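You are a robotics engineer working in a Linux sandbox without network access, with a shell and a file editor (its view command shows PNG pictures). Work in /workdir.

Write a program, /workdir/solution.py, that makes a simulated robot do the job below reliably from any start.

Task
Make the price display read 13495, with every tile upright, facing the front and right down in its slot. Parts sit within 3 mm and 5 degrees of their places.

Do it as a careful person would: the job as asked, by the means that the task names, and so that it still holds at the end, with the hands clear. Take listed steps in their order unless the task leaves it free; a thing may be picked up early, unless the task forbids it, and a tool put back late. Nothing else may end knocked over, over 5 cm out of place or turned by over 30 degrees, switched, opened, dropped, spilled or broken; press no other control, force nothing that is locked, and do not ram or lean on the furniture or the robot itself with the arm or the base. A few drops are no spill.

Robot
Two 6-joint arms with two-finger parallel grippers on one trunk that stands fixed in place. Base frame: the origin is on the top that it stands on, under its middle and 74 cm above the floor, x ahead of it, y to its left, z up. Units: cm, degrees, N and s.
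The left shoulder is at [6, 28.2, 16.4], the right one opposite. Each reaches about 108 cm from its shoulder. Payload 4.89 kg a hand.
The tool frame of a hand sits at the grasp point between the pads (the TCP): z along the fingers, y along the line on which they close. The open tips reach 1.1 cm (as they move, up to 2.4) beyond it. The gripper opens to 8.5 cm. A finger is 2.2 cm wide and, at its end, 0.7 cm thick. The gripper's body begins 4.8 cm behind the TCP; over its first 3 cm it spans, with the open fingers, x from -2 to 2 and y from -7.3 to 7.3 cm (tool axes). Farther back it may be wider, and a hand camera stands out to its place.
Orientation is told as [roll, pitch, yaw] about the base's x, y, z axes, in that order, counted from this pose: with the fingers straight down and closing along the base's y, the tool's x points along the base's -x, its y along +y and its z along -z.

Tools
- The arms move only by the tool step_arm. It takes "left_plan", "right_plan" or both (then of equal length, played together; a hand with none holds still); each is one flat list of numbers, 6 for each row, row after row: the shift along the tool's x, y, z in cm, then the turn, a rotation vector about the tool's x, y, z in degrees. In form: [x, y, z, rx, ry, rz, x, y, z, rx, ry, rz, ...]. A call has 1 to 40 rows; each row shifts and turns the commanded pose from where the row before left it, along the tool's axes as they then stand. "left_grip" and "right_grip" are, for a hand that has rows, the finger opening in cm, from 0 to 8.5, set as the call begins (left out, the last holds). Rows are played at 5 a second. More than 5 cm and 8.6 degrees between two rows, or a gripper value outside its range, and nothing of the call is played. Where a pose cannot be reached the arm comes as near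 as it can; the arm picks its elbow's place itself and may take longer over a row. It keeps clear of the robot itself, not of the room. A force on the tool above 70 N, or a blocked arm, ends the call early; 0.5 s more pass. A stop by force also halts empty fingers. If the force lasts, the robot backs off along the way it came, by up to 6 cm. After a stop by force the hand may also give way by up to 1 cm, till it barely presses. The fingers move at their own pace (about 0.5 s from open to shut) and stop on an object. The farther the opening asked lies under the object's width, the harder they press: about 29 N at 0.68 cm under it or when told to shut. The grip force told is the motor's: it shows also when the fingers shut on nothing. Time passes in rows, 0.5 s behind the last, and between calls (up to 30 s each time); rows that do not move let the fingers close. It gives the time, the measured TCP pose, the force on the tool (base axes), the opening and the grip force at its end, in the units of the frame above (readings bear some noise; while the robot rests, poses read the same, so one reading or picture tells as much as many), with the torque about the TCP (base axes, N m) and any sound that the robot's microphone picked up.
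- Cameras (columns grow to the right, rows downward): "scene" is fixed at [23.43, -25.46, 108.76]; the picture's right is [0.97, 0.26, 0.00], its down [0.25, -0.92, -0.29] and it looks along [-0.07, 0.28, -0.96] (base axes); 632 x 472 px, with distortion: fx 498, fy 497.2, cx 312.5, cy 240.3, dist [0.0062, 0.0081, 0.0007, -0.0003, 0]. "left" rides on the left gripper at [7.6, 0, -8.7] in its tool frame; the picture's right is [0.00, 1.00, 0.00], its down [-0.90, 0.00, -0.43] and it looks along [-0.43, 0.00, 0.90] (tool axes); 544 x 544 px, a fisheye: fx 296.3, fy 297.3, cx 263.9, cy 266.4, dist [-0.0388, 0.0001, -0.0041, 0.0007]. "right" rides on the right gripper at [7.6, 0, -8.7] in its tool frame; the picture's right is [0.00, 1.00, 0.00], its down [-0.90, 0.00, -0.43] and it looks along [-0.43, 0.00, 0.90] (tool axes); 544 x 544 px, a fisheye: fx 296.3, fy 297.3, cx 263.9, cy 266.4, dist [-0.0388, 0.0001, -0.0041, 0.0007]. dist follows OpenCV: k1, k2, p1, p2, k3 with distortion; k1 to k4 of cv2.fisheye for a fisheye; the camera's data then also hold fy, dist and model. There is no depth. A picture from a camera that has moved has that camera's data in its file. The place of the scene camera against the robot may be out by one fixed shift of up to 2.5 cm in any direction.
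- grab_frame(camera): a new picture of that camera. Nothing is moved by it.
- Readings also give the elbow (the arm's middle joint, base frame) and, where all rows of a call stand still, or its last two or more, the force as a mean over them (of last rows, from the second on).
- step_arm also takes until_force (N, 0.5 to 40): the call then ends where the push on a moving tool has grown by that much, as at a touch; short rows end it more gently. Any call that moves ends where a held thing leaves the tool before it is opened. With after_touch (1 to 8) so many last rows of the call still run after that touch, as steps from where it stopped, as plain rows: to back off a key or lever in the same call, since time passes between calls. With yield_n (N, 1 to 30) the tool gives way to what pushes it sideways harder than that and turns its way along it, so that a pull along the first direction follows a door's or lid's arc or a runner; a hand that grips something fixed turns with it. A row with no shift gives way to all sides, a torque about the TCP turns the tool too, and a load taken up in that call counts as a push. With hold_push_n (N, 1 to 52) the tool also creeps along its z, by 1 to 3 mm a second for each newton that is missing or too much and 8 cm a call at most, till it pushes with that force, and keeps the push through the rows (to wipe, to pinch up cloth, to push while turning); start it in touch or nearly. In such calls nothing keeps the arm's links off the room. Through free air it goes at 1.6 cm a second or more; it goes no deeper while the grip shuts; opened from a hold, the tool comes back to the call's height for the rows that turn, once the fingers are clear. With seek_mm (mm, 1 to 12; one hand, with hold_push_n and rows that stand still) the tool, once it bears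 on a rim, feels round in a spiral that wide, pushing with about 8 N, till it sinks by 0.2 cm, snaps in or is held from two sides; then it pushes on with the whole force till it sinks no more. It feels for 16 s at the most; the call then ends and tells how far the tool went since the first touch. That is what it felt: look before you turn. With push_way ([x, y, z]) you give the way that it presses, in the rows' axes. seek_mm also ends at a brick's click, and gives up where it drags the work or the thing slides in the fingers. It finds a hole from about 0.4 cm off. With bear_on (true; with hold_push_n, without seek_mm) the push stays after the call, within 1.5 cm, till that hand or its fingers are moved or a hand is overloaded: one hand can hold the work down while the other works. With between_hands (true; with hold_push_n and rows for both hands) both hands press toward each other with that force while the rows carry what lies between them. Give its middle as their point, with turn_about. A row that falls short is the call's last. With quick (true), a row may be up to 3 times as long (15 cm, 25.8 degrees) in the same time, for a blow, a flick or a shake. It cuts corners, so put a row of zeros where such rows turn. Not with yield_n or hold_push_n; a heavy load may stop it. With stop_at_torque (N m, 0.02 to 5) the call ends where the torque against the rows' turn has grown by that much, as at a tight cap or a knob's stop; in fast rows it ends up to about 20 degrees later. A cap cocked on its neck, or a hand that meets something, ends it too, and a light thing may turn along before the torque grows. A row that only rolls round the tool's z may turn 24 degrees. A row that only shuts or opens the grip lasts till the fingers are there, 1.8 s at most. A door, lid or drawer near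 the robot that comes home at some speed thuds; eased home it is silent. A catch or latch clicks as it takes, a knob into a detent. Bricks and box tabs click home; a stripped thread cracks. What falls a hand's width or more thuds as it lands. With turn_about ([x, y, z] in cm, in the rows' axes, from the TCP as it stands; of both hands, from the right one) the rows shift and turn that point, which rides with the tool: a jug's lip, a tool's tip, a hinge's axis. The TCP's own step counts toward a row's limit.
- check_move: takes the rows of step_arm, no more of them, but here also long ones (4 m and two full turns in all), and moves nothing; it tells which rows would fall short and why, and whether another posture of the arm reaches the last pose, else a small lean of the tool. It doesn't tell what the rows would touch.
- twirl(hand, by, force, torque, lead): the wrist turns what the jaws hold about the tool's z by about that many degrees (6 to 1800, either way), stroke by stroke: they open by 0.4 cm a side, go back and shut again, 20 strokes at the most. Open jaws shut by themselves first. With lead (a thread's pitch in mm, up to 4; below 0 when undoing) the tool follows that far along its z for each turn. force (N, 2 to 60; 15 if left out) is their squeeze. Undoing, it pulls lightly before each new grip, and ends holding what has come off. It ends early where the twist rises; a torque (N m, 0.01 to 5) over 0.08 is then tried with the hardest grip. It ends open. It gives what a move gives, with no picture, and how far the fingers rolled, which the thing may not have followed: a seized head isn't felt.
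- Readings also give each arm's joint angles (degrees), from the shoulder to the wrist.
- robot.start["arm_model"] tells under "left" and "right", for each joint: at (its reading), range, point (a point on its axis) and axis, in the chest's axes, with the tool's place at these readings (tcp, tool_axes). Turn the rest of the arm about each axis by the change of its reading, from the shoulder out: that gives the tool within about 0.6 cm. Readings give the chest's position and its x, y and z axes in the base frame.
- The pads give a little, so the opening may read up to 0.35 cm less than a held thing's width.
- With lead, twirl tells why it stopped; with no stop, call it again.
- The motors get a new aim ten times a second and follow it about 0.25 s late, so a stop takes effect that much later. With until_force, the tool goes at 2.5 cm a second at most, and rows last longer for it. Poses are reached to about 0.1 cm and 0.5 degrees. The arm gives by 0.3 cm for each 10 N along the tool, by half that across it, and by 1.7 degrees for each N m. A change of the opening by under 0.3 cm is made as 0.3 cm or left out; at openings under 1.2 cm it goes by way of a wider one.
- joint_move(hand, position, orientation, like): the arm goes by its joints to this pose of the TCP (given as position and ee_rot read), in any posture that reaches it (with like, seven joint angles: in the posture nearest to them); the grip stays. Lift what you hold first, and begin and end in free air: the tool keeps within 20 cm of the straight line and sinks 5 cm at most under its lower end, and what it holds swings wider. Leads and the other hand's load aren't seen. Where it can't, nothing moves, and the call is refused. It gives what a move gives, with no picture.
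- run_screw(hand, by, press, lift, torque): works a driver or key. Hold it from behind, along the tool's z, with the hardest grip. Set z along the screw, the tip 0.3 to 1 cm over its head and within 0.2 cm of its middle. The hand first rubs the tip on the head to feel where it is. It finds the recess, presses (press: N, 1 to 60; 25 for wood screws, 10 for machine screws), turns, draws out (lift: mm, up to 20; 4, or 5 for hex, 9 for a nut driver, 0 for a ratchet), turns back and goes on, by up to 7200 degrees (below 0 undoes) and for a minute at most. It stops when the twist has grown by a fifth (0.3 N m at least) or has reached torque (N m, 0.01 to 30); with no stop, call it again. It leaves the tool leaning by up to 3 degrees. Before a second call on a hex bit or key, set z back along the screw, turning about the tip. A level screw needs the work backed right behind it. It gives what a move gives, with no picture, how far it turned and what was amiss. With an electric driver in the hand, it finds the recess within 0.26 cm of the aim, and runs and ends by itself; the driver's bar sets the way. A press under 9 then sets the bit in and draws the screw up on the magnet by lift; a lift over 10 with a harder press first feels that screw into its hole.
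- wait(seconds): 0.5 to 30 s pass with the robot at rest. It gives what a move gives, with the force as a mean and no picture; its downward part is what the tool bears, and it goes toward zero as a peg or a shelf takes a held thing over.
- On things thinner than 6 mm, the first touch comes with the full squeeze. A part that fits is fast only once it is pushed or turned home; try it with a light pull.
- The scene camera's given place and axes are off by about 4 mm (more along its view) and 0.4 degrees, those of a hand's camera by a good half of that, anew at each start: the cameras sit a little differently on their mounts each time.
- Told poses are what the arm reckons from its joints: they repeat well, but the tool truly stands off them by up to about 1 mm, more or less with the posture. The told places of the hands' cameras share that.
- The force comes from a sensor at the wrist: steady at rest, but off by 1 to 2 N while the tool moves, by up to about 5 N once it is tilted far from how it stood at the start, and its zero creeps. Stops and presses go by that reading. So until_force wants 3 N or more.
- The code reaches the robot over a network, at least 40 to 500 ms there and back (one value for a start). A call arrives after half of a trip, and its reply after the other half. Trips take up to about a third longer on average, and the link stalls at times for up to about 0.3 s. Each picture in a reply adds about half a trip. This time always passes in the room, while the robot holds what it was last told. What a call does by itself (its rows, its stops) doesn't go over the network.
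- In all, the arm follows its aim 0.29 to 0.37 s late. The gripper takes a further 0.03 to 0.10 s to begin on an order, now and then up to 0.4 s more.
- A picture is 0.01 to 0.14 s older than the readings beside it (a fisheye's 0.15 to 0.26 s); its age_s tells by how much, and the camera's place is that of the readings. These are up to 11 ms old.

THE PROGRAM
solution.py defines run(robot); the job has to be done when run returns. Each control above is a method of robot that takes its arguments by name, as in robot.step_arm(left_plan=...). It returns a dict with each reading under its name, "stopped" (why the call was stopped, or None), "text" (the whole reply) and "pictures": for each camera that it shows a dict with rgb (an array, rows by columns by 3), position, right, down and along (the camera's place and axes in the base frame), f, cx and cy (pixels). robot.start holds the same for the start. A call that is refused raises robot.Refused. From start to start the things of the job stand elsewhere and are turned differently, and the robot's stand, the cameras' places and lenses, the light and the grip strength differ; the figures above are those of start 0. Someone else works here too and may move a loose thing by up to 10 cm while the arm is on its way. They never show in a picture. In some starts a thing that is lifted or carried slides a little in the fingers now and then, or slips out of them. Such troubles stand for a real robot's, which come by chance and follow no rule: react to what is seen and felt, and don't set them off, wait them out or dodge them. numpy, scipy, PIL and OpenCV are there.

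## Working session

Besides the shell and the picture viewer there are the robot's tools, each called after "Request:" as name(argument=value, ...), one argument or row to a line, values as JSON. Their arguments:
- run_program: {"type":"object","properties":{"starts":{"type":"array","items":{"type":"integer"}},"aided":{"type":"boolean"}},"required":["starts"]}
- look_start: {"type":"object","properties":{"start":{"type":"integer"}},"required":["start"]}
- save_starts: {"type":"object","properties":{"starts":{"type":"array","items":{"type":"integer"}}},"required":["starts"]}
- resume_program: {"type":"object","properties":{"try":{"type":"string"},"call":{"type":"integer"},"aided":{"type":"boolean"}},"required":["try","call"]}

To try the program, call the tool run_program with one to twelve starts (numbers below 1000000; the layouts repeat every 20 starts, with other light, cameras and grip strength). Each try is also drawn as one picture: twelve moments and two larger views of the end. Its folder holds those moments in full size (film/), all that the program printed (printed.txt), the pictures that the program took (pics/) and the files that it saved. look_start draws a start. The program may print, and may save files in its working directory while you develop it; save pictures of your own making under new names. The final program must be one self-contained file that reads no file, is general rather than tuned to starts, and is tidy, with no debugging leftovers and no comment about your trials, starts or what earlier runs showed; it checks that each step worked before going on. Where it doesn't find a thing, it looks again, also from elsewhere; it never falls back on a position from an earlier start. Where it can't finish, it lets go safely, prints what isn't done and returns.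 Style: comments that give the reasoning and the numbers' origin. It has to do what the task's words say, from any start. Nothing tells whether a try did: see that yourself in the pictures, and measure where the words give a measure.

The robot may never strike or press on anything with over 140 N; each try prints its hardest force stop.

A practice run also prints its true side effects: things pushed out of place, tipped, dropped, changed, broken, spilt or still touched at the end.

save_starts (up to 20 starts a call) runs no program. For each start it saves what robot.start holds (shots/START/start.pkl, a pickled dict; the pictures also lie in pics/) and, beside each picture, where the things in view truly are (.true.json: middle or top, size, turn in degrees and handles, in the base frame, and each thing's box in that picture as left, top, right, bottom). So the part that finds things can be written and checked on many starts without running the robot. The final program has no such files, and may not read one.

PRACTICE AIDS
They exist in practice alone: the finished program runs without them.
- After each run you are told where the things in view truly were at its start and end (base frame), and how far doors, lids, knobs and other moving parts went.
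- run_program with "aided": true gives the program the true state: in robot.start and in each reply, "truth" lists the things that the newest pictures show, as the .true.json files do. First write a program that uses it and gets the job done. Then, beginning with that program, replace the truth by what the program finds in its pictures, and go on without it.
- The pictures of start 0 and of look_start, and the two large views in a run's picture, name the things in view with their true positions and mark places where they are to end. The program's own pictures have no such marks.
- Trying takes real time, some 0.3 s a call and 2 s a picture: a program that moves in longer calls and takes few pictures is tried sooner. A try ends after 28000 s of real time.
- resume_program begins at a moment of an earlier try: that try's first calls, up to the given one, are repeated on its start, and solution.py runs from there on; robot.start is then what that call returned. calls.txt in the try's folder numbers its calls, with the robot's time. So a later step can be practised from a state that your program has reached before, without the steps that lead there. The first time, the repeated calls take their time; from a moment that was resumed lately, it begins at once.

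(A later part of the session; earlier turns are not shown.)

```bash
cd /workdir; cat dev/f3_job.py | sed -n 401,790p
```

```text
        # The pads turn it square to them and centre it.
        across = held[:3, int(width == WIDTH)]
        square = Rotation.align_vectors([0, np.sign(across[1]), 0], across)[0].as_matrix()
        arm.held = frame((pads + square @ (held[:3, 3] - pads)) * [1, 0, 1], square @ held[:3, :3])
        arm.width, self.active = width, arm

    def carry(self, arm, *way, **options):
        """Move with a tile, and make sure that it is still there."""
        arrived = arm.move(*way, **options)
        self.last_seen[self.digit] = arm.point
        if arm.opening < arm.width - 0.2 - 0.05 * arm.width:
            self.let_go(arm)
            raise Setback('the tile slipped out of the fingers')
        return arrived

    @staticmethod
    def let_go(arm):
        arm.held = None
        arm.move(arm.pose, grip=arm.width + 1.6, rest=2)
        arm.move(raised(arm.pose, max(arm.pose[2], 22)), step=1.5)

    def lay_down(self, arm):
        """Set a tile on the free strip of bench before the racks, so that it tips over along that strip."""
        x, y = self.racks()
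        high = CARRY_Z + 2 * HALF_TILE[2]
        arm.move(raised(arm.pose, max(arm.pose[2], high)), step=2.0)
        if self.travel(arm, pose([x + 8, y, high], 0 if arm.width == THICKNESS else -90 * arm.sign, 0)):
            arm.move(raised(arm.pose, 14))
            arm.move(raised(arm.pose, 1.5), step=0.5, until_force=TOUCH)
        self.last_seen[self.digit] = arm.point
        self.let_go(arm)

    # ---- from the rack to the slot

    def holding_pose(self, foot, place, hold):
        """The pose that has the tile upright, parallel to the display and with its foot at the place."""
        p = pose(place, self.display[2] + hold[0], hold[1])
        return pose(place - axes_of(p) @ foot, *p[3:])

    @staticmethod
    def lower_corner(foot, point, axes):
        """The corner of a held tile's foot that is on the camera's side."""
        return point + axes @ foot + HALF_TILE[1] * unit(axes[:, 0] * [1, 1, 0])

    def showing_pose(self, foot, slot, hold):
        """A pose before the slot in which the camera sees that white corner against the display's black foot."""
        p, right = self.holding_pose(foot, self.in_slot(slot, CARRY_Z, front=2.8), hold), self.display_axes()[:, 1]
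        eye, corner = p[:3] + axes_of(p) @ LENS_AT, self.lower_corner(foot, p[:3], axes_of(p))
        ground = (eye + (corner - eye) * (eye[2] - 1.4) / (eye[2] - corner[2]) - self.on_display(0, 0, 0)) @ right
        return pose(p[:3] + (np.clip(ground, -13, 13) - ground) * right, *p[3:])

    def delivery(self, slot, hold):
        """The poses that take a tile into a slot."""
        foot = foot_of(np.linalg.inv(top_frame(hold)))
        over = self.holding_pose(foot, self.in_slot(slot, CARRY_Z), hold)
        return [self.showing_pose(foot, slot, hold), over, raised(over, MOUTH_Z + TIPS)]

    def plan(self, slot):
        """The arm, hold and pose for a close look by which a racked tile gets to its slot with the most room."""
        centre, options = self.homes[PRICE[slot]], []
        for arm, hold in product(self.arms, HOLDS):
            grasp, delivery = top_grasp(centre, np.eye(3), hold), self.delivery(slot, hold)
            lookout = pose([centre[0] + 9, centre[1], 20], *grasp[3:])
            way = [raised(grasp, 16), grasp, raised(grasp, delivery[0][2]), *delivery]
            room = self.clearance(arm, self.ways(arm, lookout)[-1] + way)[0]
            # With 2 cm to spare, an upright hand counts first, then the nearer arm.
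            merit = min(room, 2) + 0.02 * hold[1] + 0.001 * room - 0.002 * np.linalg.norm(centre - arm.linkage.point[0])
            options.append((merit, room, arm, hold, lookout, way))
        for _, room, arm, hold, lookout, way in sorted(options, key=lambda option: -option[0]):
            if room > -1:
                self.park(self.other(arm))
                if arm.can_follow(self.route(arm, lookout)[2] + way):
                    return arm, hold, lookout
        raise Setback(f'no arm has room to bring tile {PRICE[slot]} to its slot')

    def take_from_rack(self, slot):
        digit = PRICE[slot]
        arm, hold, lookout = self.plan(slot)
        if not self.travel(arm, lookout, grip=3.0):
            raise Setback('the arm did not get to the rack')
        centre, axes = self.inspect(arm, digit)
        # The pads stand a leaning tile up about its seat in the rack, 4.1 cm under its middle.
        self.homes[digit] = centre - [4.1 * axes[0, 2], 0, 0]
        if abs(axes[1, 2]) < np.radians(1.5):       # so little is the picture's error: the rack's floor is level
            axes = turn(UP, np.degrees(np.arctan2(-axes[0, 1], axes[1, 1])))
        grasp = top_grasp(self.homes[digit], axes, hold)
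        if not (arm.move(raised(grasp, 16)) and arm.move(grasp, step=0.6, until_force=8)):
            arm.move(raised(arm.pose, 20))
            raise Setback('the fingers met something on their way to the tile')
        self.close_on(arm, frame(centre, axes), THICKNESS, raised(grasp, 20))
        self.carry(arm, raised(arm.pose, arm.pose[2] + 2.5), step=1.0)      # gently, till it is out of the rack
        return arm, hold

    def sight_foot(self, arm, slot, hold, height_known):
        """Go to the showing pose and correct the held tile's place, for it may have slid. Gives the view."""
        show = self.showing_pose(foot_of(arm.held), slot, hold)
        self.carry(arm, raised(arm.pose, max(show[2], arm.pose[2])), show, step=3.0, rest=2)
        self.racked.discard(PRICE[slot])    # only now: a tile that slips while it is lifted drops back into its rack
        view, mount = self.look(arm), self.mounts[arm.side]
        corner = self.lower_corner(foot_of(arm.held), arm.point, arm.axes)
        drop = find_corner(view, mount, corner)
        # The picture gives only a ray to the corner. A tile slides downward, unless a touch has told its height;
        # one that seems to have risen was gripped off its middle.
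        ray, aside = corner - drop * UP - view.eye(mount), height_known or drop < -0.5
        arm.held[:3, 3] += drop * arm.axes.T @ (aside * ray / ray[2] - UP)
        return view

    def insert(self, slot, arm, hold):
        """Lower a held tile into its slot and let go. False, with the tile still held, if the slot is not there."""
        def foot_at(z):
            return self.holding_pose(foot_of(arm.held), self.in_slot(slot, z, *offset), hold)

        for attempt, offset in enumerate(SEARCH):
            if attempt < 2:
                view = self.sight_foot(arm, slot, hold, height_known=attempt > 0)
                if not self.refit_display([view]):
                    break
                self.carry(arm, foot_at(CARRY_Z), foot_at(16.5), step=2.0)
            if self.carry(arm, foot_at(MOUTH_Z + 1.2), step=0.5, rest=2, until_force=TOUCH):
                # A last look from nearly the pose of the entry takes out the arm's error in that posture.
                if not self.refit_display([view, self.look(arm)]):
                    break
                if self.carry(arm, foot_at(MOUTH_Z + 0.9), foot_at(MOUTH_Z - 1.4), step=0.2, until_force=TOUCH):
                    lowest = raised(arm.pose, MOUTH_Z + 0.25 + tips_height(hold[1]))
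                    self.carry(arm, lowest, step=0.4, until_force=TOUCH + 2)
                    self.let_go(arm)
                    return True
            # The foot rests on the slot's rim, which tells how far it is under the fingers.
            self.carry(arm, arm.pose, rest=2)
            arm.held[:3, 3] -= ((arm.point + arm.axes @ foot_of(arm.held))[2] - MOUTH_Z) * arm.axes.T @ UP
            self.carry(arm, raised(arm.pose, arm.pose[2] + 1.2))
        self.carry(arm, raised(arm.pose, foot_at(CARRY_Z)[2]), step=2.0)
        return False

    def press_home(self, slot):
        """Press a tile that stands proud down into its slot with the shut fingers."""
        top = self.in_slot(slot, FLOOR_Z + 2 * HALF_TILE[2] + TIPS)
        goals = [pose(top + (self.heights[slot] + 2) * UP, self.display[2] + flip, 0) for flip in (0, -180)]
        arm, goal = max(product(self.arms, goals), key=lambda option: self.route(*option)[0])
        if not self.travel(arm, raised(goal, max(goal[2], 24)), grip=0):
            raise Setback('no arm reaches the tile that stands proud')
        arm.move(goal, step=2.0)
        arm.move(raised(goal, top[2] - 0.3), step=0.3, until_force=2 * TOUCH)
        arm.move(raised(goal, 24), step=1.5)

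    # ---- a tile that has fallen

    def holds(self, arm, slot):
        """The holds in which this arm has room to put a tile into the slot, those with room to spare first."""
        rooms = {}
        for hold in HOLDS:
            delivery = self.delivery(slot, hold)
            rooms[hold] = self.clearance(arm, [raised(delivery[0], 36), *delivery], from_ready=True)[0]
        return sorted((hold for hold in HOLDS if rooms[hold] > -1), key=lambda hold: -min(rooms[hold], 1))

    @staticmethod
    def gap(points, obstacles):
        return np.min([box_gap(points, *box[1:]) for box in obstacles], axis=0)

    def hand_gap(self, tool, width, obstacles):
        """The hand's room in a grasp, and on the last 9 cm of its way there."""
        gaps = []
        for opening, backs in ((width, [0]), (opening_for(width), [0, 1.5, 3.5, 6, 9])):
            balls = hand_balls(opening)
            points = np.array([(balls[:, :3] - back * UP) @ tool[:3, :3].T + tool[:3, 3] for back in backs])
            # The tips may graze the bench, and the balls miss the fingers' corners by a millimetre or so.
            gaps.append((np.minimum(points[..., 2] + 0.15, self.gap(points, obstacles) - 0.1) - balls[:, 3]).min())
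        return min(gaps)

    def plan_pickup(self, slot, tile):
        """The arm, way (high, near, grasp, lifted) and width of the best grasp that has room; None if none has."""
        obstacles, holds, options = self.obstacles(), {arm: self.holds(arm, slot) for arm in self.arms}, []
        for merit, grasp, width in loose_grasps():
            tool = tile @ grasp
            tried = any(np.all(np.abs(tool - missed) < [0.2, 0.2, 0.2, 1]) for missed in self.missed)
            # A hand that is flatter than 35 degrees has its wrist too near the bench.
            gap = self.hand_gap(tool, width, obstacles) if tool[2, 2] < -0.57 and not tried else 0
            for arm in self.arms if gap > 0.1 else ():
                direct = hold_of(np.linalg.inv(grasp), holds[arm]) is not None
                nearer = 0.001 * np.sign(arm.sign * tile[1, 3])
                options.append((merit + min(gap, 0.6) - 0.3 * tool[2, 2] + 0.5 * direct + nearer, arm, tool, width))
        for _, arm, tool, width in sorted(options, key=lambda option: -option[0]):
            grasp = arm.pose_at(tool)
            way = [raised(advanced(grasp, -9), 24), advanced(grasp, -9), grasp, raised(grasp, 26)]
            room, _, approach = self.route(arm, *way)
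            if room > 0:
                self.park(self.other(arm))
                if arm.can_follow(approach + way):
                    return arm, way, width
        return None

    def slides(self, tile, obstacles):
        """The straight slides that are open to a lying tile, as rows of shifts; the one to the best place first.

        A place is good if it has 4 cm of bare bench all round and lies 30 cm or more from the arms' feet.
        """
        grid = np.array([[0, y, z, 1] for y in np.linspace(-2.4, 2.4, 5) for z in np.linspace(-4.5, 4.5, 10)])
        face, distances, rated = (grid @ tile.T)[:, :3] + 0.3 * UP, np.arange(0, 26, 0.5), []
        for heading in [*range(0, 360, 15), self.display[2], self.display[2] + 180]:
            shifts = distances[:, None] * turn(UP, heading)[:, 0]
            faces, centres = face + shifts[:, None], tile[:3, 3] + shifts
            # The bench ends 15 cm before the racks.
            free = (self.gap(faces, obstacles).min(1) > 0) & (centres[:, 0] < max(self.racks()[0] + 9, tile[0, 3]))
            to_foot = cdist(centres[:, :2], [arm.linkage.point[0, :2] for arm in self.arms]).min(1)
            merit = np.minimum(self.gap(faces * [1, 1, 0] + UP, obstacles), 4).mean(1) + 0.3 * np.minimum(to_foot, 30)
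            merit = (merit - 0.02 * distances) * np.cumprod(free | (distances < 1)) * (distances > 2)
            rated.append((merit.max(), shifts[:merit.argmax() + 1]))
        return [shifts for merit, shifts in sorted(rated, key=lambda slide: -slide[0]) if merit > 0]

    def draw_clear(self, tile):
        """Draw a lying tile toward the open, under the shut fingertips. False if there is no way to."""
        def roomy(p, shift=0):
            return self.hand_gap(frame(p[:3] + shift, axes_of(p)), 0, obstacles) > 0.2

        obstacles, starts = self.obstacles(), []
        spots = [tile[:3] @ [0, aside, along, 1] for along, aside in product((0, -3, 3), (0, -1.3, 1.3))]
        for spot, lean, yaw, arm in product(spots, (0, -15, -30), range(-180, 180, 30), self.arms):
            start = advanced(pose(spot + 0.6 * UP, yaw * arm.sign, lean), -TIPS)
            if abs(tile[2, 0]) > 0.5 and roomy(start) and self.route(arm, raised(start, 24), start)[0] > 0:
                starts.append((arm, start))
        for shifts, (arm, start) in product(self.slides(tile, obstacles), starts):
            end = pose(start[:3] + shifts[-1], *start[3:])
            way = [raised(start, 24), raised(start, start[2] + 3), start, end, raised(end, 24)]
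            if all(roomy(start, shift) for shift in shifts[::-4]) and self.route(arm, *way)[0] > 0:
                if self.travel(arm, way[0], grip=0) and arm.move(way[1], step=2.0):
                    arm.move(raised(start, start[2] - 1.5), step=0.3, until_force=TOUCH)
                    arm.move(raised(end, arm.pose[2]), step=0.7, rest=2, hold_push_n=TOUCH,
                             push_way=(-axes_of(start)[2]).tolist())
                    self.last_seen[self.digit] = arm.point
                arm.move(raised(arm.pose, 24), step=2.0)
                return True
        return False

    def meet(self, arm, visit):
        """Hold the tile out over the bench, and bring the other hand to 8 cm short of a frame given in the tile's.

        Gives that hand's pose in the frame, or None if the hands have no room for it.
        """
        guest, relative = self.other(arm), arm.held @ visit
        own, others = hand_balls(arm.width), hand_balls(3.0)
        gaps = cdist(own[:, :3], others[:, :3] @ relative[:3, :3].T + relative[:3, 3]) - own[:, 3:] - others[:, 3]
        if relative[2, 2] > 0.6 or gaps.min() < 0:      # from nearly the same side, or finger on finger
            return None
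        self.park(guest)
        # The hands form a V, each on its own side; if they are in line, the holder's camera is on top.
        across, down = unit(UP - relative[:3, 2]), unit(UP + relative[:3, 2] - [0.05, 0, 0])
        for swing, ahead in product((0, 25, -25, 50, -50), (5, 12)):
            wanted = [turn(UP, swing) @ [0, -arm.sign, 0], -UP]
            axes = Rotation.align_vectors(wanted, [across, down], [100, 1])[0].as_matrix()
            tool = frame([self.racks()[0] + ahead, 0, 28] - axes @ arm.held[:3, 3], axes)
            goal = guest.pose_at(tool @ relative)
            room, joints, way = self.route(arm, arm.pose_at(tool))
            if room > 0:
                room, _, guest_way = self.route(guest, advanced(goal, -8), idle_joints=joints)
                if room > 0 and arm.can_follow(way) and self.carry(arm, *way, step=3.0, rest=2):
                    if guest.can_follow(guest_way + [goal]) and guest.move(*guest_way, grip=3.0):
                        return goal
                    self.park(guest)
        return None

    def read_held(self, arm, digit):
        """Find a held tile's front and top with the other hand's camera."""
        guest = self.other(arm)
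        visit = frame([6, 0, 9], np.diag([1, -1, -1]))      # the camera, 19 cm off, has the face between its fingers
        # The face that lay underneath is tried first.
        for turned in sorted(ALIKE, key=lambda turned: (arm.held @ turned)[2, :3] @ [-1, 0, 0.1]):
            goal = self.meet(arm, turned @ visit)
            if goal is not None and guest.move(goal, rest=2):
                read, tile = read_tile([self.look(guest)], self.mounts, arm.tool @ arm.held)
                guest.move(advanced(goal, -8))
                if read == digit:
                    arm.held = np.linalg.inv(arm.tool) @ tile
                    return
        raise Setback(f'the tile in the hand does not show a {digit}')

    def pass_on(self, arm, slot):
        """The other hand takes the tile: by the top if it can, else by the foot or side, which frees the top."""
        guest = self.other(arm)
        visits = [top_frame(hold) for hold in self.holds(guest, slot)]
        visits += [turned @ top_frame(HOLDS[0]) for turned in ALIKE[1:3]] + [turned @ side_frame() for turned in ALIKE]
        for visit in visits:
            goal = self.meet(arm, visit)
            if goal is None:
                continue
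            guest.move(advanced(goal, -4.5))
            self.carry(arm, arm.pose)
            if guest.move(goal, step=0.5, until_force=TOUCH + 1):
                self.close_on(guest, arm.tool @ arm.held, THICKNESS, advanced(goal, -8))
                arm.held = None
                arm.move(arm.pose, grip=arm.width + 1.6, rest=2)
                arm.move(advanced(arm.pose, -10), step=2.0)
                self.park(arm)
                return guest
            guest.move(advanced(goal, -8))
        raise Setback('the hands cannot pass the tile on')

    def bring(self, arm, slot):
        """Pass a held tile on till it is in a hold that suits its slot, and carry it there. Three passes suffice."""
        for _ in range(4):
            hold = hold_of(arm.held, self.holds(arm, slot))
            if hold is not None:
                self.park(self.other(arm))
                self.carry(arm, *self.route(arm, self.showing_pose(foot_of(arm.held), slot, hold))[2], step=3.0)
                return arm, hold
            arm = self.pass_on(arm, slot)
        raise Setback(f'no arm has room to bring tile {PRICE[slot]} to its slot')

    def take_fallen(self, slot):
        digit = PRICE[slot]
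        tile, read = self.seek_loose(digit, self.last_seen.get(digit, self.homes[digit]))
        self.last_seen[digit], pickup = tile[:3, 3], self.plan_pickup(slot, tile)
        # What has failed is not just repeated: the tile is drawn into the open, or else gripped in another way.
        drawn = (pickup is None or self.missed) and self.draw_clear(tile)
        if drawn or pickup is None:
            self.missed = []
            raise Setback(f'the fingers had no room beside tile {digit}')
        arm, (high, near, grasp, lifted), width = pickup
        self.missed.append(frame(grasp[:3], axes_of(grasp)))
        if not (self.travel(arm, high, grip=opening_for(width)) and arm.move(near, advanced(grasp, -5), step=2.0)):
            raise Setback('the arm did not get to the fallen tile')
        # An edge is only 4 mm high, so the tips feel for the bench under it.
        if not arm.move(advanced(grasp, 0.8 if width == WIDTH else 0), step=0.3, until_force=TOUCH):
            arm.move(advanced(arm.pose, -0.25), rest=1)     # they swing 3 mm forward as they close
        self.close_on(arm, tile, width, near)
        self.carry(arm, raised(arm.pose, arm.pose[2] + 2.5), step=0.6)
        self.missed = []
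        self.carry(arm, raised(arm.pose, lifted[2]), step=2.0)
        if not read:
            self.read_held(arm, digit)
        return self.bring(arm, slot)

    # ---- all of it

    def place(self, slot):
        digit = self.digit = PRICE[slot]
        for _, front in SURVEYS:
            if digit not in self.homes:
                self.note_tiles(self.survey(self.arms, front))
        if digit not in self.homes:
            raise Setback(f'tile {digit} is not to be seen')
        try:
            arm, hold = self.take_from_rack(slot) if digit in self.racked else self.take_fallen(slot)
            if not self.insert(slot, arm, hold):
                self.find_display([arm])        # someone may have moved it
                if not self.insert(slot, *self.bring(arm, slot)):
                    raise Setback(f'tile {digit} did not find its slot')
            self.heights[slot] = np.inf         # in the slot, but not yet seen to be down
        finally:
            for arm in self.arms:
                if arm.held is not None:
                    self.lay_down(arm)

    def undone(self):
        """The slots whose tile is not seen to be down. 2 mm of the 3 allowed leave one for the picture's error."""
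        return [slot for slot in range(len(PRICE)) if self.heights.get(slot, np.inf) > 0.2]

    def attempt(self, step, *arguments):
        try:
            step(*arguments)
            return True
        except (Setback, self.robot.Refused) as why:
            print('Setback:', why)
            return False

    def work(self):
        for arm in sorted(self.arms, key=lambda arm: arm.point[1] * arm.sign):      # the one nearer the middle first
            arm.move(arm.ready, arm.parked)
        if not any(self.attempt(self.calibrate) for _ in range(3)):
            return
        tries = [0] * len(PRICE)
        while self.attempt(self.read_display):
            slots = [slot for slot in self.undone() if tries[slot] < TRIES]
            if not slots:
                return
            slot = min(slots, key=lambda slot: tries[slot] // 4)    # a hard one waits for the others in between
            tries[slot] += 1
            self.attempt(self.press_home if slot in self.heights else self.place, slot)


def run(robot):
    job = Job(robot)
    job.work()
    for arm in job.arms:
        job.attempt(job.park, arm)
    missing = [PRICE[slot] for slot in job.undone()]
    print(f'Not done: the digits {missing} are not seen to be down in their slots.' if missing else 'Done.')
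```

```bash
cd /workdir; grep -n -v "^read tile\|^fitted\|view_spot" runs/022_start57/log.txt | cut -c1-190 | sed -n 70,95p; echo ...; awk 'NR>3300 && NR<3660' runs/022_start57/log.txt | grep -v "^read tile" | cut -c1-190; ls runs/022_start57
```

```text
70:inspect 4 0.96 [ 44.07 -12.25   5.8 ] [-1.1  2.5  0.3]
71:move right take_from_rack [ 43.89 -12.25  16.   -89.65   0.     0.  ] -> [ 43.97 -12.17  16.07] [0.0, -0.1, -89.6] F [0.4, -0.2, 0.5] op 3.04 t 181.7   
72:move right take_from_rack [ 43.89 -12.25   9.9  -89.65   0.     0.  ] -> [ 44.   -12.15  10.  ] [-0.1, -0.1, -89.6] F [0.3, 0.3, 1.2] op 3.04 t 184.9   
73:move right close_on [ 43.89 -12.25   9.9  -89.65   0.     0.  ] -> [ 43.99 -12.15  10.  ] [-0.2, -0.1, -89.6] F [0.0, 0.5, 1.1] op 0.39 t 186.5   
74:move right take_from_rack [ 43.89 -12.25  12.4  -89.65   0.     0.  ] -> [ 43.96 -12.16  12.45] [-0.2, -0.1, -89.6] F [-0.1, 0.2, 0.6] op 0.39 t 187.8   
75:move right _dropping [ 43.89 -12.25  24.24 -89.65   0.     0.  ] -> [ 43.97 -12.17  24.35] [-0.2, -0.1, -89.6] F [-0.2, 0.0, -0.7] op 0.39 t 189.4   
76:move right _dropping [ 40.63  -7.67  27.2  -91.98   0.     0.  ] -> [40.65 -7.58 27.23] [0.1, -0.1, -91.9] F [-0.3, 0.2, 0.2] op 1.01 t 191.0   
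77:DROP 4 [40.65 -7.58 27.23] 4 13
78:move right _dropping [ 40.63  -7.67  27.2  -91.98   0.     0.  ] -> [40.66 -7.72 27.24] [0.1, 0.0, -91.9] F [-0.1, 0.1, 0.8] op 0.0 t 192.4   
79:move right let_go [ 40.63  -7.67  27.2  -91.98   0.     0.  ] -> [40.65 -7.6  27.22] [0.1, 0.0, -91.9] F [-0.2, 0.1, 0.3] op 1.99 t 193.8   
80:move right let_go [ 40.63  -7.67  27.2  -91.98   0.     0.  ] -> [40.67 -7.69 27.12] [0.1, 0.0, -91.9] F [0.0, 0.3, 0.8] op 1.99 t 194.9   
81:SETBACK the tile slipped out of the fingers
82:move right face_display [ 47.21   0.73  24.   161.01 -40.     0.  ] -> [47.22  0.71 24.03] [-0.2, -40.3, 160.9] F [0.6, -0.9, -0.3] op 1.99 t 202.7   
83:refit [ 0.14  0.06 -0.06] [27.59  3.91 80.95] share 0.74
84:heights {0: -0.02, 1: 0.01}
85:=== plan 2 right (-180, 0)
86:move right take_from_rack [ 52.89 -12.25  20.   -90.     0.     0.  ] -> [ 52.91 -12.24  20.02] [0.0, 0.1, -90.1] F [0.1, 0.1, 0.3] op 3.0 t 211.6   
87:inspect 4 0.45 [ 44.37 -10.73   5.82] [1.3 0.5 1.8]
88:SETBACK tile 4 does not stand in its rack
89:move right face_display [ 47.34   0.77  24.   160.95 -40.     0.  ] -> [47.37  0.78 23.98] [0.1, -40.2, 160.7] F [0.9, -0.4, 0.1] op 3.0 t 219.7   
90:refit [0.02 0.02 0.01] [27.61  3.94 80.96] share 0.76
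91:heights {0: -0.03, 1: 0.01}
151:move right park [ 56.  -24.5  70.    0.  -70.    0. ] -> [ 55.99 -24.48  69.99] [0.2, -69.7, 0.1] F [-0.1, 0.9, 1.0] op 8.46 t 263.1   
153:move left park [ 56.   24.5  70.    0.  -70.    0. ] -> [55.87 24.49 70.09] [0.4, -70.1, -0.4] F [-0.5, 1.0, 0.3] op 8.5 t 274.2   
302:move right park [ 56.  -24.5  70.    0.  -70.    0. ] -> [ 56.04 -24.41  70.16] [-0.8, -70.2, 0.8] F [0.1, 0.9, 1.4] op 8.46 t 331.3   
304:move left park [ 56.   24.5  70.    0.  -70.    0. ] -> [56.   24.43 70.03] [0.5, -70.0, -0.5] F [-0.4, 0.6, 0.4] op 8.5 t 344.5   
...
move right view_spot [ 50.57 -10.31  28.   165.   -10.     0.  ] -> [ 50.55 -10.23  27.99] [0.1, -10.1, 165.3] F [1.1, -1.3, -0.6] op 8.5 t 2021.8   
fitted 0.75 [44.1 -4.6  6.2]
move right view_spot [  50.81    2.18   23.   -135.    -20.      0.  ] -> [50.84  2.21 22.98] [0.0, -20.1, -135.0] F [0.7, -1.4, -0.5] op 8.5 t 2035.4   
move right view_spot [ 32.43   0.77  23.   -45.   -15.     0.  ] -> [32.43  0.82 22.93] [0.3, -15.1, -45.2] F [0.1, -1.1, 0.4] op 8.5 t 2039.3   
move right park [ 56.  -24.5  70.    0.  -70.    0. ] -> [ 55.99 -24.52  70.  ] [-0.1, -69.9, 0.2] F [-0.5, 0.0, 0.3] op 8.5 t 2044.6   
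move left view_spot [ 32.43 -16.21  23.    45.   -15.     0.  ] -> [ 32.38 -16.17  22.96] [0.1, -15.0, 44.9] F [0.1, -0.9, -0.6] op 8.5 t 2050.1   
move left park [ 56.   24.5  70.    0.  -70.    0. ] -> [55.98 24.48 70.01] [0.4, -70.1, -0.2] F [-0.8, 0.5, 0.7] op 8.5 t 2055.7   
move right view_spot [ 50.81 -17.62  23.   135.   -20.     0.  ] -> [ 50.88 -17.6   23.  ] [0.0, -19.9, 135.0] F [1.3, -0.6, -0.4] op 8.5 t 2062.2   
fitted 0.72 [43.7 -4.7  5.8]
move right view_spot [ 40.92  32.99  28.   -90.     0.     0.  ] -> [40.99 33.01 28.  ] [0.0, 0.0, -90.2] F [-0.2, -1.0, -0.6] op 8.5 t 2085.0   
move right view_spot [36.92 24.99 28.    0.    0.    0.  ] -> [36.98 25.04 28.04] [0.0, 0.1, 0.1] F [-0.2, -0.2, -0.2] op 8.5 t 2088.9   
move right view_spot [40.92 16.99 28.   90.    0.    0.  ] -> [40.95 16.95 27.95] [0.2, 0.0, 89.9] F [0.1, 0.2, -1.5] op 8.5 t 2092.8   
move right view_spot [ 50.57  22.4   28.   165.   -10.     0.  ] -> [50.58 22.38 28.03] [0.1, -9.8, 165.0] F [0.5, -0.6, -1.1] op 8.5 t 2096.3   
fitted 0.76 [44.  22.3  6.1]
fitted 0.61 [43.8 22.3  6.9]
move right park [ 56.  -24.5  70.    0.  -70.    0. ] -> [ 56.   -24.52  69.93] [-0.1, -70.2, 0.2] F [-0.9, 0.0, -0.6] op 8.5 t 2108.4   
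move left view_spot [  50.81   34.88   23.   -135.    -20.      0.  ] -> [50.83 34.89 22.92] [0.1, -20.0, -135.1] F [0.2, 0.4, 1.0] op 8.5 t 2115.0   
move left park [ 56.   24.5  70.    0.  -70.    0. ] -> [56.06 24.56 70.04] [0.2, -69.8, -0.2] F [-0.8, -0.1, 0.5] op 8.5 t 2121.6   
move right view_spot [ 32.43  16.5   23.    45.   -15.     0.  ] -> [32.39 16.52 23.06] [-0.1, -15.0, 45.0] F [0.4, -0.8, -0.7] op 8.5 t 2127.1   
move right view_spot [ 50.81  15.09  23.   135.   -20.     0.  ] -> [50.78 15.11 23.02] [0.0, -20.3, 134.9] F [0.5, -0.9, -0.5] op 8.5 t 2131.0   
fitted 0.81 [44.  22.3  6. ]
fitted 0.6 [43.9 22.3  6.3]
fitted 0.69 [43.9 22.3  6.2]
move right view_spot [ 40.92  -7.01  28.   -90.     0.     0.  ] -> [40.98 -6.94 28.07] [-0.2, 0.0, -89.9] F [0.6, -0.1, -0.7] op 8.5 t 2147.7   
move right view_spot [ 36.92 -15.01  28.     0.     0.     0.  ] -> [ 36.86 -14.99  28.05] [-0.1, 0.0, -0.2] F [0.6, 0.3, -0.7] op 8.5 t 2151.6   
move right view_spot [ 40.92 -23.01  28.    90.     0.     0.  ] -> [ 40.93 -23.02  27.98] [0.0, -0.1, 89.8] F [0.2, 0.1, -0.9] op 8.5 t 2155.4   
move right view_spot [ 50.57 -17.6   28.   165.   -10.     0.  ] -> [ 50.55 -17.56  28.  ] [-0.1, -9.9, 165.3] F [0.4, -1.1, -1.1] op 8.5 t 2158.9   
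fitted 0.71 [43.8 -4.9  5.9]
move right view_spot [  50.81   -5.12   23.   -135.    -20.      0.  ] -> [50.77 -5.03 22.99] [0.0, -20.1, -135.1] F [0.4, 0.0, -0.5] op 8.5 t 2174.3   
move right view_spot [ 32.43  -6.53  23.   -45.   -15.     0.  ] -> [32.45 -6.51 22.95] [0.1, -15.0, -44.9] F [0.5, -0.8, -0.2] op 8.5 t 2178.2   
move right park [ 56.  -24.5  70.    0.  -70.    0. ] -> [ 55.99 -24.54  70.01] [0.3, -69.7, -0.1] F [-0.6, 0.6, -0.1] op 8.5 t 2183.1   
move left view_spot [ 32.43 -23.5   23.    45.   -15.     0.  ] -> [ 32.41 -23.55  22.92] [-0.1, -15.1, 45.1] F [0.1, -0.7, -0.5] op 8.5 t 2189.1   
move left park [ 56.   24.5  70.    0.  -70.    0. ] -> [56.09 24.47 70.02] [-0.1, -70.1, -0.2] F [0.5, 0.4, 0.7] op 8.5 t 2195.1   
move right view_spot [ 50.81 -24.91  23.   135.   -20.     0.  ] -> [ 50.96 -24.97  22.93] [-0.1, -20.1, 135.0] F [0.5, -1.4, -0.9] op 8.5 t 2201.7   
fitted 0.61 [ 43.7 -13.5   1. ]
found None [[-0.08, 0.01, -1.0], [1.0, -0.0, -0.08], [-0.0, -1.0, -0.01], [43.75, -13.53, 1.03]]
SETBACK the fingers had no room beside tile 4
move right face_display [ 47.27   0.78  24.   160.94 -40.     0.  ] -> [47.34  0.8  23.83] [0.5, -40.1, 160.6] F [0.6, -0.9, -1.3] op 8.5 t 2218.9   
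refit [ 0.03  0.   -0.04] [27.55  3.93 80.89] share 0.8
heights {0: -0.02, 1: 0.01, 3: 0.03, 4: -0.02}
move right view_spot [ 40.92  -5.53  28.   -90.     0.     0.  ] -> [40.95 -5.54 28.01] [0.1, 0.0, -90.0] F [0.3, 0.2, -1.0] op 8.5 t 2227.3   
move right view_spot [ 36.92 -13.53  28.     0.     0.     0.  ] -> [ 36.99 -13.52  27.93] [0.0, -0.3, -0.2] F [0.7, -0.2, -1.4] op 8.5 t 2231.2   
move right view_spot [ 40.92 -21.53  28.    90.     0.     0.  ] -> [ 40.87 -21.54  27.95] [0.0, -0.2, 90.2] F [-0.6, -0.3, -1.3] op 8.5 t 2235.1   
move right view_spot [ 50.57 -16.12  28.   165.   -10.     0.  ] -> [ 50.64 -16.14  27.98] [0.0, -10.2, 165.0] F [0.5, -0.7, -1.0] op 8.5 t 2238.6   
fitted 0.73 [ 44.2 -19.7   5.8]
calls.txt
film
film.png
log.txt
pics
printed.txt
shots.pkl
solution.py
```

View /workdir/runs/022_start57/film.png

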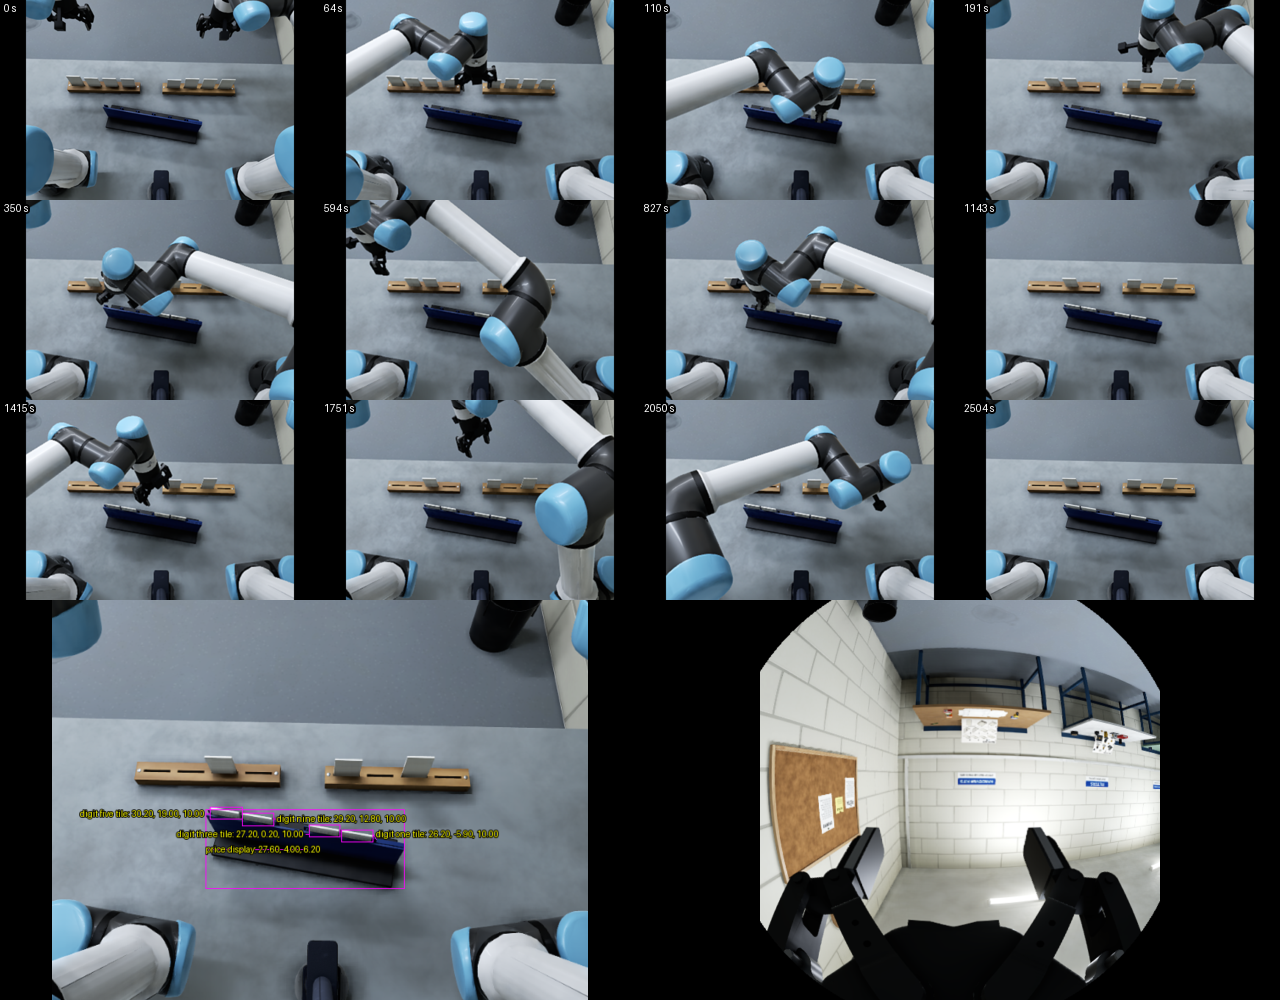

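```bash
cd /workdir; cat dev/f1_motion.py
```

```text
"""Set the price display to 13495.

The display and the racked tiles are found in the pictures of the hand cameras. Each tile is taken by its top,
carried over its slot and lowered into it under a force limit. The display is read after every tile, and the next
step follows from what is read. A tile that has fallen is looked for, picked up as it lies and passed from hand to
hand till one of them has it by the top again.

Units are cm, degrees and N, in the base frame. A "frame" is a 4 x 4 matrix of axes and origin.
"""
from itertools import product

import cv2
import numpy as np
from scipy.ndimage import gaussian_filter, gaussian_filter1d, maximum_filter1d
from scipy.spatial.distance import cdist
from scipy.spatial.transform import Rotation

PRICE = (1, 3, 4, 9, 5)

# The things' own measures, taken from close pictures of them. The axes of a tile and of the display are
# front, right (as one reads) and up. The racks are screwed to the bench in a row along y; their tiles face +x.
HALF_TILE = np.array([0.2, 2.85, 5.0])
THICKNESS, WIDTH = 2 * HALF_TILE[:2]
RACKED_Z = 5.8                          # middle of a tile that stands in a rack
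FIRST_SLOT, SLOT_PITCH = -9.95, 6.3     # middles of the slots, to the right of the display's middle
FLOOR_Z, MOUTH_Z = 5.0, 12.4            # floor and mouth of a slot
CARRY_Z = 18.0                          # foot of a carried tile: 3 cm over the tops of those that are set

# From the robot's data.
HANDS = ('left', 'right')
UP = np.array([0.0, 0.0, 1.0])
FINGERS_DOWN = np.diag([-1.0, 1.0, -1.0])
TIPS, HALF_FINGER = 2.4, 1.1            # reach of the shut tips beyond the TCP; half a finger's width
LENS_AT = np.array([7.6, 0, -8.75])     # a hand camera's place, and its right, down and along, in the tool frame
LENS_AXES = np.array([[0, 1, 0], [-0.9027, 0, -0.4303], [-0.4303, 0, 0.9027]]).T


class Setback(Exception):
    """A step did not work. The job goes on from a new look at the display."""


# ---------------------------------------------------------------------------------------------------- poses

def unit(v):
    return v / np.linalg.norm(v)


def turn(axis, degrees):
    """The rotation matrix about a unit axis (Rodrigues)."""
    x, y, z = axis
    cross = np.array([[0, -z, y], [z, 0, -x], [-y, x, 0]])
    angle = np.radians(degrees)
    return np.eye(3) + np.sin(angle) * cross + (1 - np.cos(angle)) * cross @ cross


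def frame(point, axes):
    return np.r_[np.c_[axes, point], [[0, 0, 0, 1]]]


def pose(point, yaw, lean, roll=0):
    """A pose of the TCP. Its camera looks toward the yaw; a lean below 0 tips the hand to the camera's side.

    The yaw is not wrapped, so the way between two poses also says which way round the wrist turns.
    """
    return np.array([*point, yaw, lean, roll], float)


def axes_of(p):
    return turn(UP, p[3]) @ turn([1, 0, 0], p[5]) @ turn([0, 1, 0], p[4]) @ FINGERS_DOWN


def raised(p, z):
    return pose([p[0], p[1], z], *p[3:])


def advanced(p, distance):
    """The pose that lies so far along the fingers."""
    return pose(p[:3] + distance * axes_of(p)[:, 2], *p[3:])


def between(a, b, step, degrees):
    """Even steps from pose a to pose b, none longer than step nor turning by more than degrees."""
    d = b - a
    # With a roll, the axes of yaw and lean are not at right angles, and their turns partly add up.
    angle = np.sqrt(d[3:] @ d[3:] + 2 * abs(d[3] * d[4]) * np.sin(np.radians(max(abs(a[5]), abs(b[5])))))
    count = max(1, int(np.ceil(max(np.linalg.norm(d[:3]) / step, angle / degrees))))
    return [a + d * (k + 1) / count for k in range(count)]


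def along_way(start, way, step, degrees):
    return [p for a, b in zip([start, *way], way) for p in between(a, b, step, degrees)]


def box_gap(points, origin, axes, low, high):
    local = (points - origin) @ axes
    return np.linalg.norm(np.maximum(np.maximum(low - local, local - high), 0), axis=-1)


# ---------------------------------------------------------------------------------------------------- the arms

JOINTS = [0, 1, 3, 4, 5, 6]     # of the seven angles that are told, the third is fixed


class Linkage:
    """An arm's joints, from the robot's model, clad in balls. The robot does not keep its links off the room."""

    def __init__(self, start, side):
        model, chest = start['arm_model'][side], np.array(start['chest position'])
        self.at, self.range = np.array(model['at'])[JOINTS], np.array(model['range'])[JOINTS]
        self.point = np.array(model['point'])[JOINTS] + chest
        self.axis = np.array([unit(np.array(model['axis'][j])) for j in JOINTS])
        self.tcp = np.array(model['tcp']) + chest
        self.tool = Rotation.from_matrix(np.array(model['tool_axes']).T).as_matrix()

        def on_tool(*place):
            return self.tcp + self.tool @ place

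        base, shoulder, elbow, wrist1, wrist2, flange = self.point
        out, fingers = unit(shoulder - base), self.tool[:, 2]
        outer_elbow, wrist3 = elbow + out * np.dot(shoulder - elbow, out), flange - 10 * fingers
        # (last joint that moves it, one end, other end, radius); the radii are those of the housings in pictures.
        rods = [(0, base - 12 * UP, base + 2 * UP, 6.5), (1, base, shoulder + 2.5 * out, 6.3),
                (1, shoulder, outer_elbow, 5.0), (2, elbow, outer_elbow + 2 * out, 6.0), (2, elbow, wrist1, 4.2),
                (3, wrist1 - 2 * out, wrist2 + 1.5 * out, 4.5), (4, wrist2 - 2 * unit(wrist3 - wrist2), wrist3, 4.5),
                (4, wrist3 - 2 * fingers, flange, 4.5), (5, flange, on_tool(0, 0, -8), 4.0),
                (5, on_tool(0, -4.5, -6), on_tool(0, 4.5, -6), 2.0), (5, on_tool(0, 0, -4), on_tool(0, 0, -1), 2.0),
                (5, on_tool(7.6, 0, -9.7), on_tool(4, 0, -12), 2.8)]
        balls = np.array([(link, *(a + k * (b - a)), radius) for link, a, b, radius in rods
                          for k in np.linspace(0, 1, int(np.linalg.norm(b - a) / 2.5) + 2)])
        self.link, self.centre, self.radius = balls[:, 0].astype(int), balls[:, 1:4], balls[:, 4]

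    def motions(self, angles):
        """The turn and the shift that take each link from the model's posture to this one."""
        rotation, shift, rotations, shifts = np.eye(3), np.zeros(3), [], []
        for axis, point, angle in zip(self.axis, self.point, angles - self.at):
            step = turn(axis, angle)
            shift, rotation = shift + rotation @ (point - step @ point), rotation @ step
            rotations.append(rotation)
            shifts.append(shift)
        return np.array(rotations), np.array(shifts)

    def balls(self, angles):
        rotations, shifts = self.motions(angles)
        return np.einsum('nab,nb->na', rotations[self.link], self.centre) + shifts[self.link]

    def solve(self, p, angles):
        """The angles near these that reach pose p, by damped Newton steps. None at a joint's end or full stretch."""
        angles, goal, lever = np.array(angles, float), axes_of(p), 30   # a turn counts as its arc over a hand's length
        for _ in range(25):
            rotations, shifts = self.motions(angles)
            tcp, tool = rotations[5] @ self.tcp + shifts[5], rotations[5] @ self.tool
            miss = np.r_[p[:3] - tcp, lever * Rotation.from_matrix(goal @ tool.T).as_rotvec()]
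            if np.linalg.norm(miss) < 0.05:
                free = np.all((angles > self.range[:, 0] + 3) & (angles < self.range[:, 1] - 3)) and angles[2] > 15
                return angles if free else None
            axis = np.einsum('jab,jb->ja', rotations, self.axis)
            point = np.einsum('jab,jb->ja', rotations, self.point) + shifts
            slopes = np.c_[np.cross(axis, tcp - point), lever * axis]
            step = np.degrees(np.linalg.solve(slopes @ slopes.T + 0.1 * np.eye(6), slopes @ miss))
            angles += step * min(1, 20 / np.abs(step).max())
        return None


class Arm:
    """Moves one arm through poses of the base frame, and keeps its readings and what it holds."""

    def __init__(self, robot, side):
        self.robot, self.side, self.sign = robot, side, 1 if side == 'left' else -1
        self.linkage = Linkage(robot.start, side)
        self.read(robot.start)
        self.pose = pose(self.point, robot.start[side + '_ee_rot'][2], 0)
        self.aim = self.point, self.axes    # the robot's commanded pose, from which the rows count
        self.held = None                    # the frame of the tile in the fingers, in the tool's
        self.width = None                   # and its width between the pads
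        # A parked arm points ahead, high over its shoulder, which leaves all of the bench to the other one.
        self.ready, self.parked = pose([54, 22 * self.sign, 48], 0, 0), pose([56, 24.5 * self.sign, 70], 0, -70)
        self.ready_joints = self.linkage.solve(self.ready, self.linkage.at)
        self.parked_joints = self.linkage.solve(self.parked, self.ready_joints)

    def read(self, reply):
        self.point = np.array(reply[self.side + '_position'], float)
        self.axes = Rotation.from_euler('xyz', reply[self.side + '_ee_rot'], degrees=True).as_matrix() @ FINGERS_DOWN
        self.tool = frame(self.point, self.axes)
        self.joints = np.array(reply[self.side + '_joint angles'])[JOINTS]
        self.opening = reply[self.side + '_opening']

    def is_parked(self):
        return self.pose[2] > self.ready[2] + 7

    def pose_at(self, tool):
        """The pose of a tool frame, its yaw wrapped to the side on which this wrist has more room."""
        yaw, roll, lean = Rotation.from_matrix(tool[:3, :3] @ FINGERS_DOWN).as_euler('ZXY', degrees=True)
        limit = 180 + 20 * self.sign
        return pose(tool[:3, 3], (yaw + limit) % 360 - limit, lean, roll)

    def rows(self, poses):
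        rows, (point, axes) = [], self.aim
        for p in poses:
            rows += [*axes.T @ (p[:3] - point), *Rotation.from_matrix(axes.T @ axes_of(p)).as_rotvec(degrees=True)]
            point, axes = p[:3], axes_of(p)
        return {self.side + '_plan': [float(value) for value in rows]}

    def can_follow(self, way):
        return 'fall short' not in self.robot.check_move(**self.rows(along_way(self.pose, way, 100, 60)))['text']

    def move(self, *way, step=4.0, grip=None, rest=0, **limits):
        """Go through these poses, by step cm a row, then stand for rest rows. False if the arm ended elsewhere."""
        # A row may turn by 8.6 degrees, so an aim that is turned off the pose is set right by a row of its own.
        poses = [self.pose] if np.linalg.norm(self.aim[1] - axes_of(self.pose)) > 0.015 else []
        poses += along_way(self.pose, way, step, 7.9) + [way[-1]] * rest
        fingers = {} if grip is None else {self.side + '_grip': float(grip)}
        for first in range(0, len(poses), 40):
            part = poses[first:first + 40]
            reply = self.robot.step_arm(**self.rows(part), **fingers, **limits)
            self.read(reply)
            if reply['stopped'] or np.linalg.norm(self.point - part[-1][:3]) > 0.5:
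                self.note_stop(part)
                return False
            self.pose = part[-1]
            point, axes = self.pose[:3], axes_of(self.pose)
            if not limits and self.point[2] > 19:
                # In free air the arm stands at its aim. Going half way to the readings takes out what a stop has
                # left unknown of the aim, and little of their noise comes in.
                error = Rotation.from_matrix(axes.T @ self.axes).as_rotvec()
                point, axes = (point + self.point) / 2, axes @ Rotation.from_rotvec(error / 2).as_matrix()
            self.aim = point, axes
        return True

    def note_stop(self, way):
        """The aim stays where the call was stopped: at the nearest place of its way, or off it at the readings."""
        self.pose = min([self.pose] + along_way(self.pose, way, 0.02, 0.5),
                        key=lambda p: np.linalg.norm(p[:3] - self.point) + np.linalg.norm(axes_of(p) - self.axes))
        self.aim = self.pose[:3], axes_of(self.pose)
        if np.linalg.norm(self.pose[:3] - self.point) > 0.5:
            self.pose, self.aim = pose(self.point, *self.pose[3:]), (self.point, self.axes)
```

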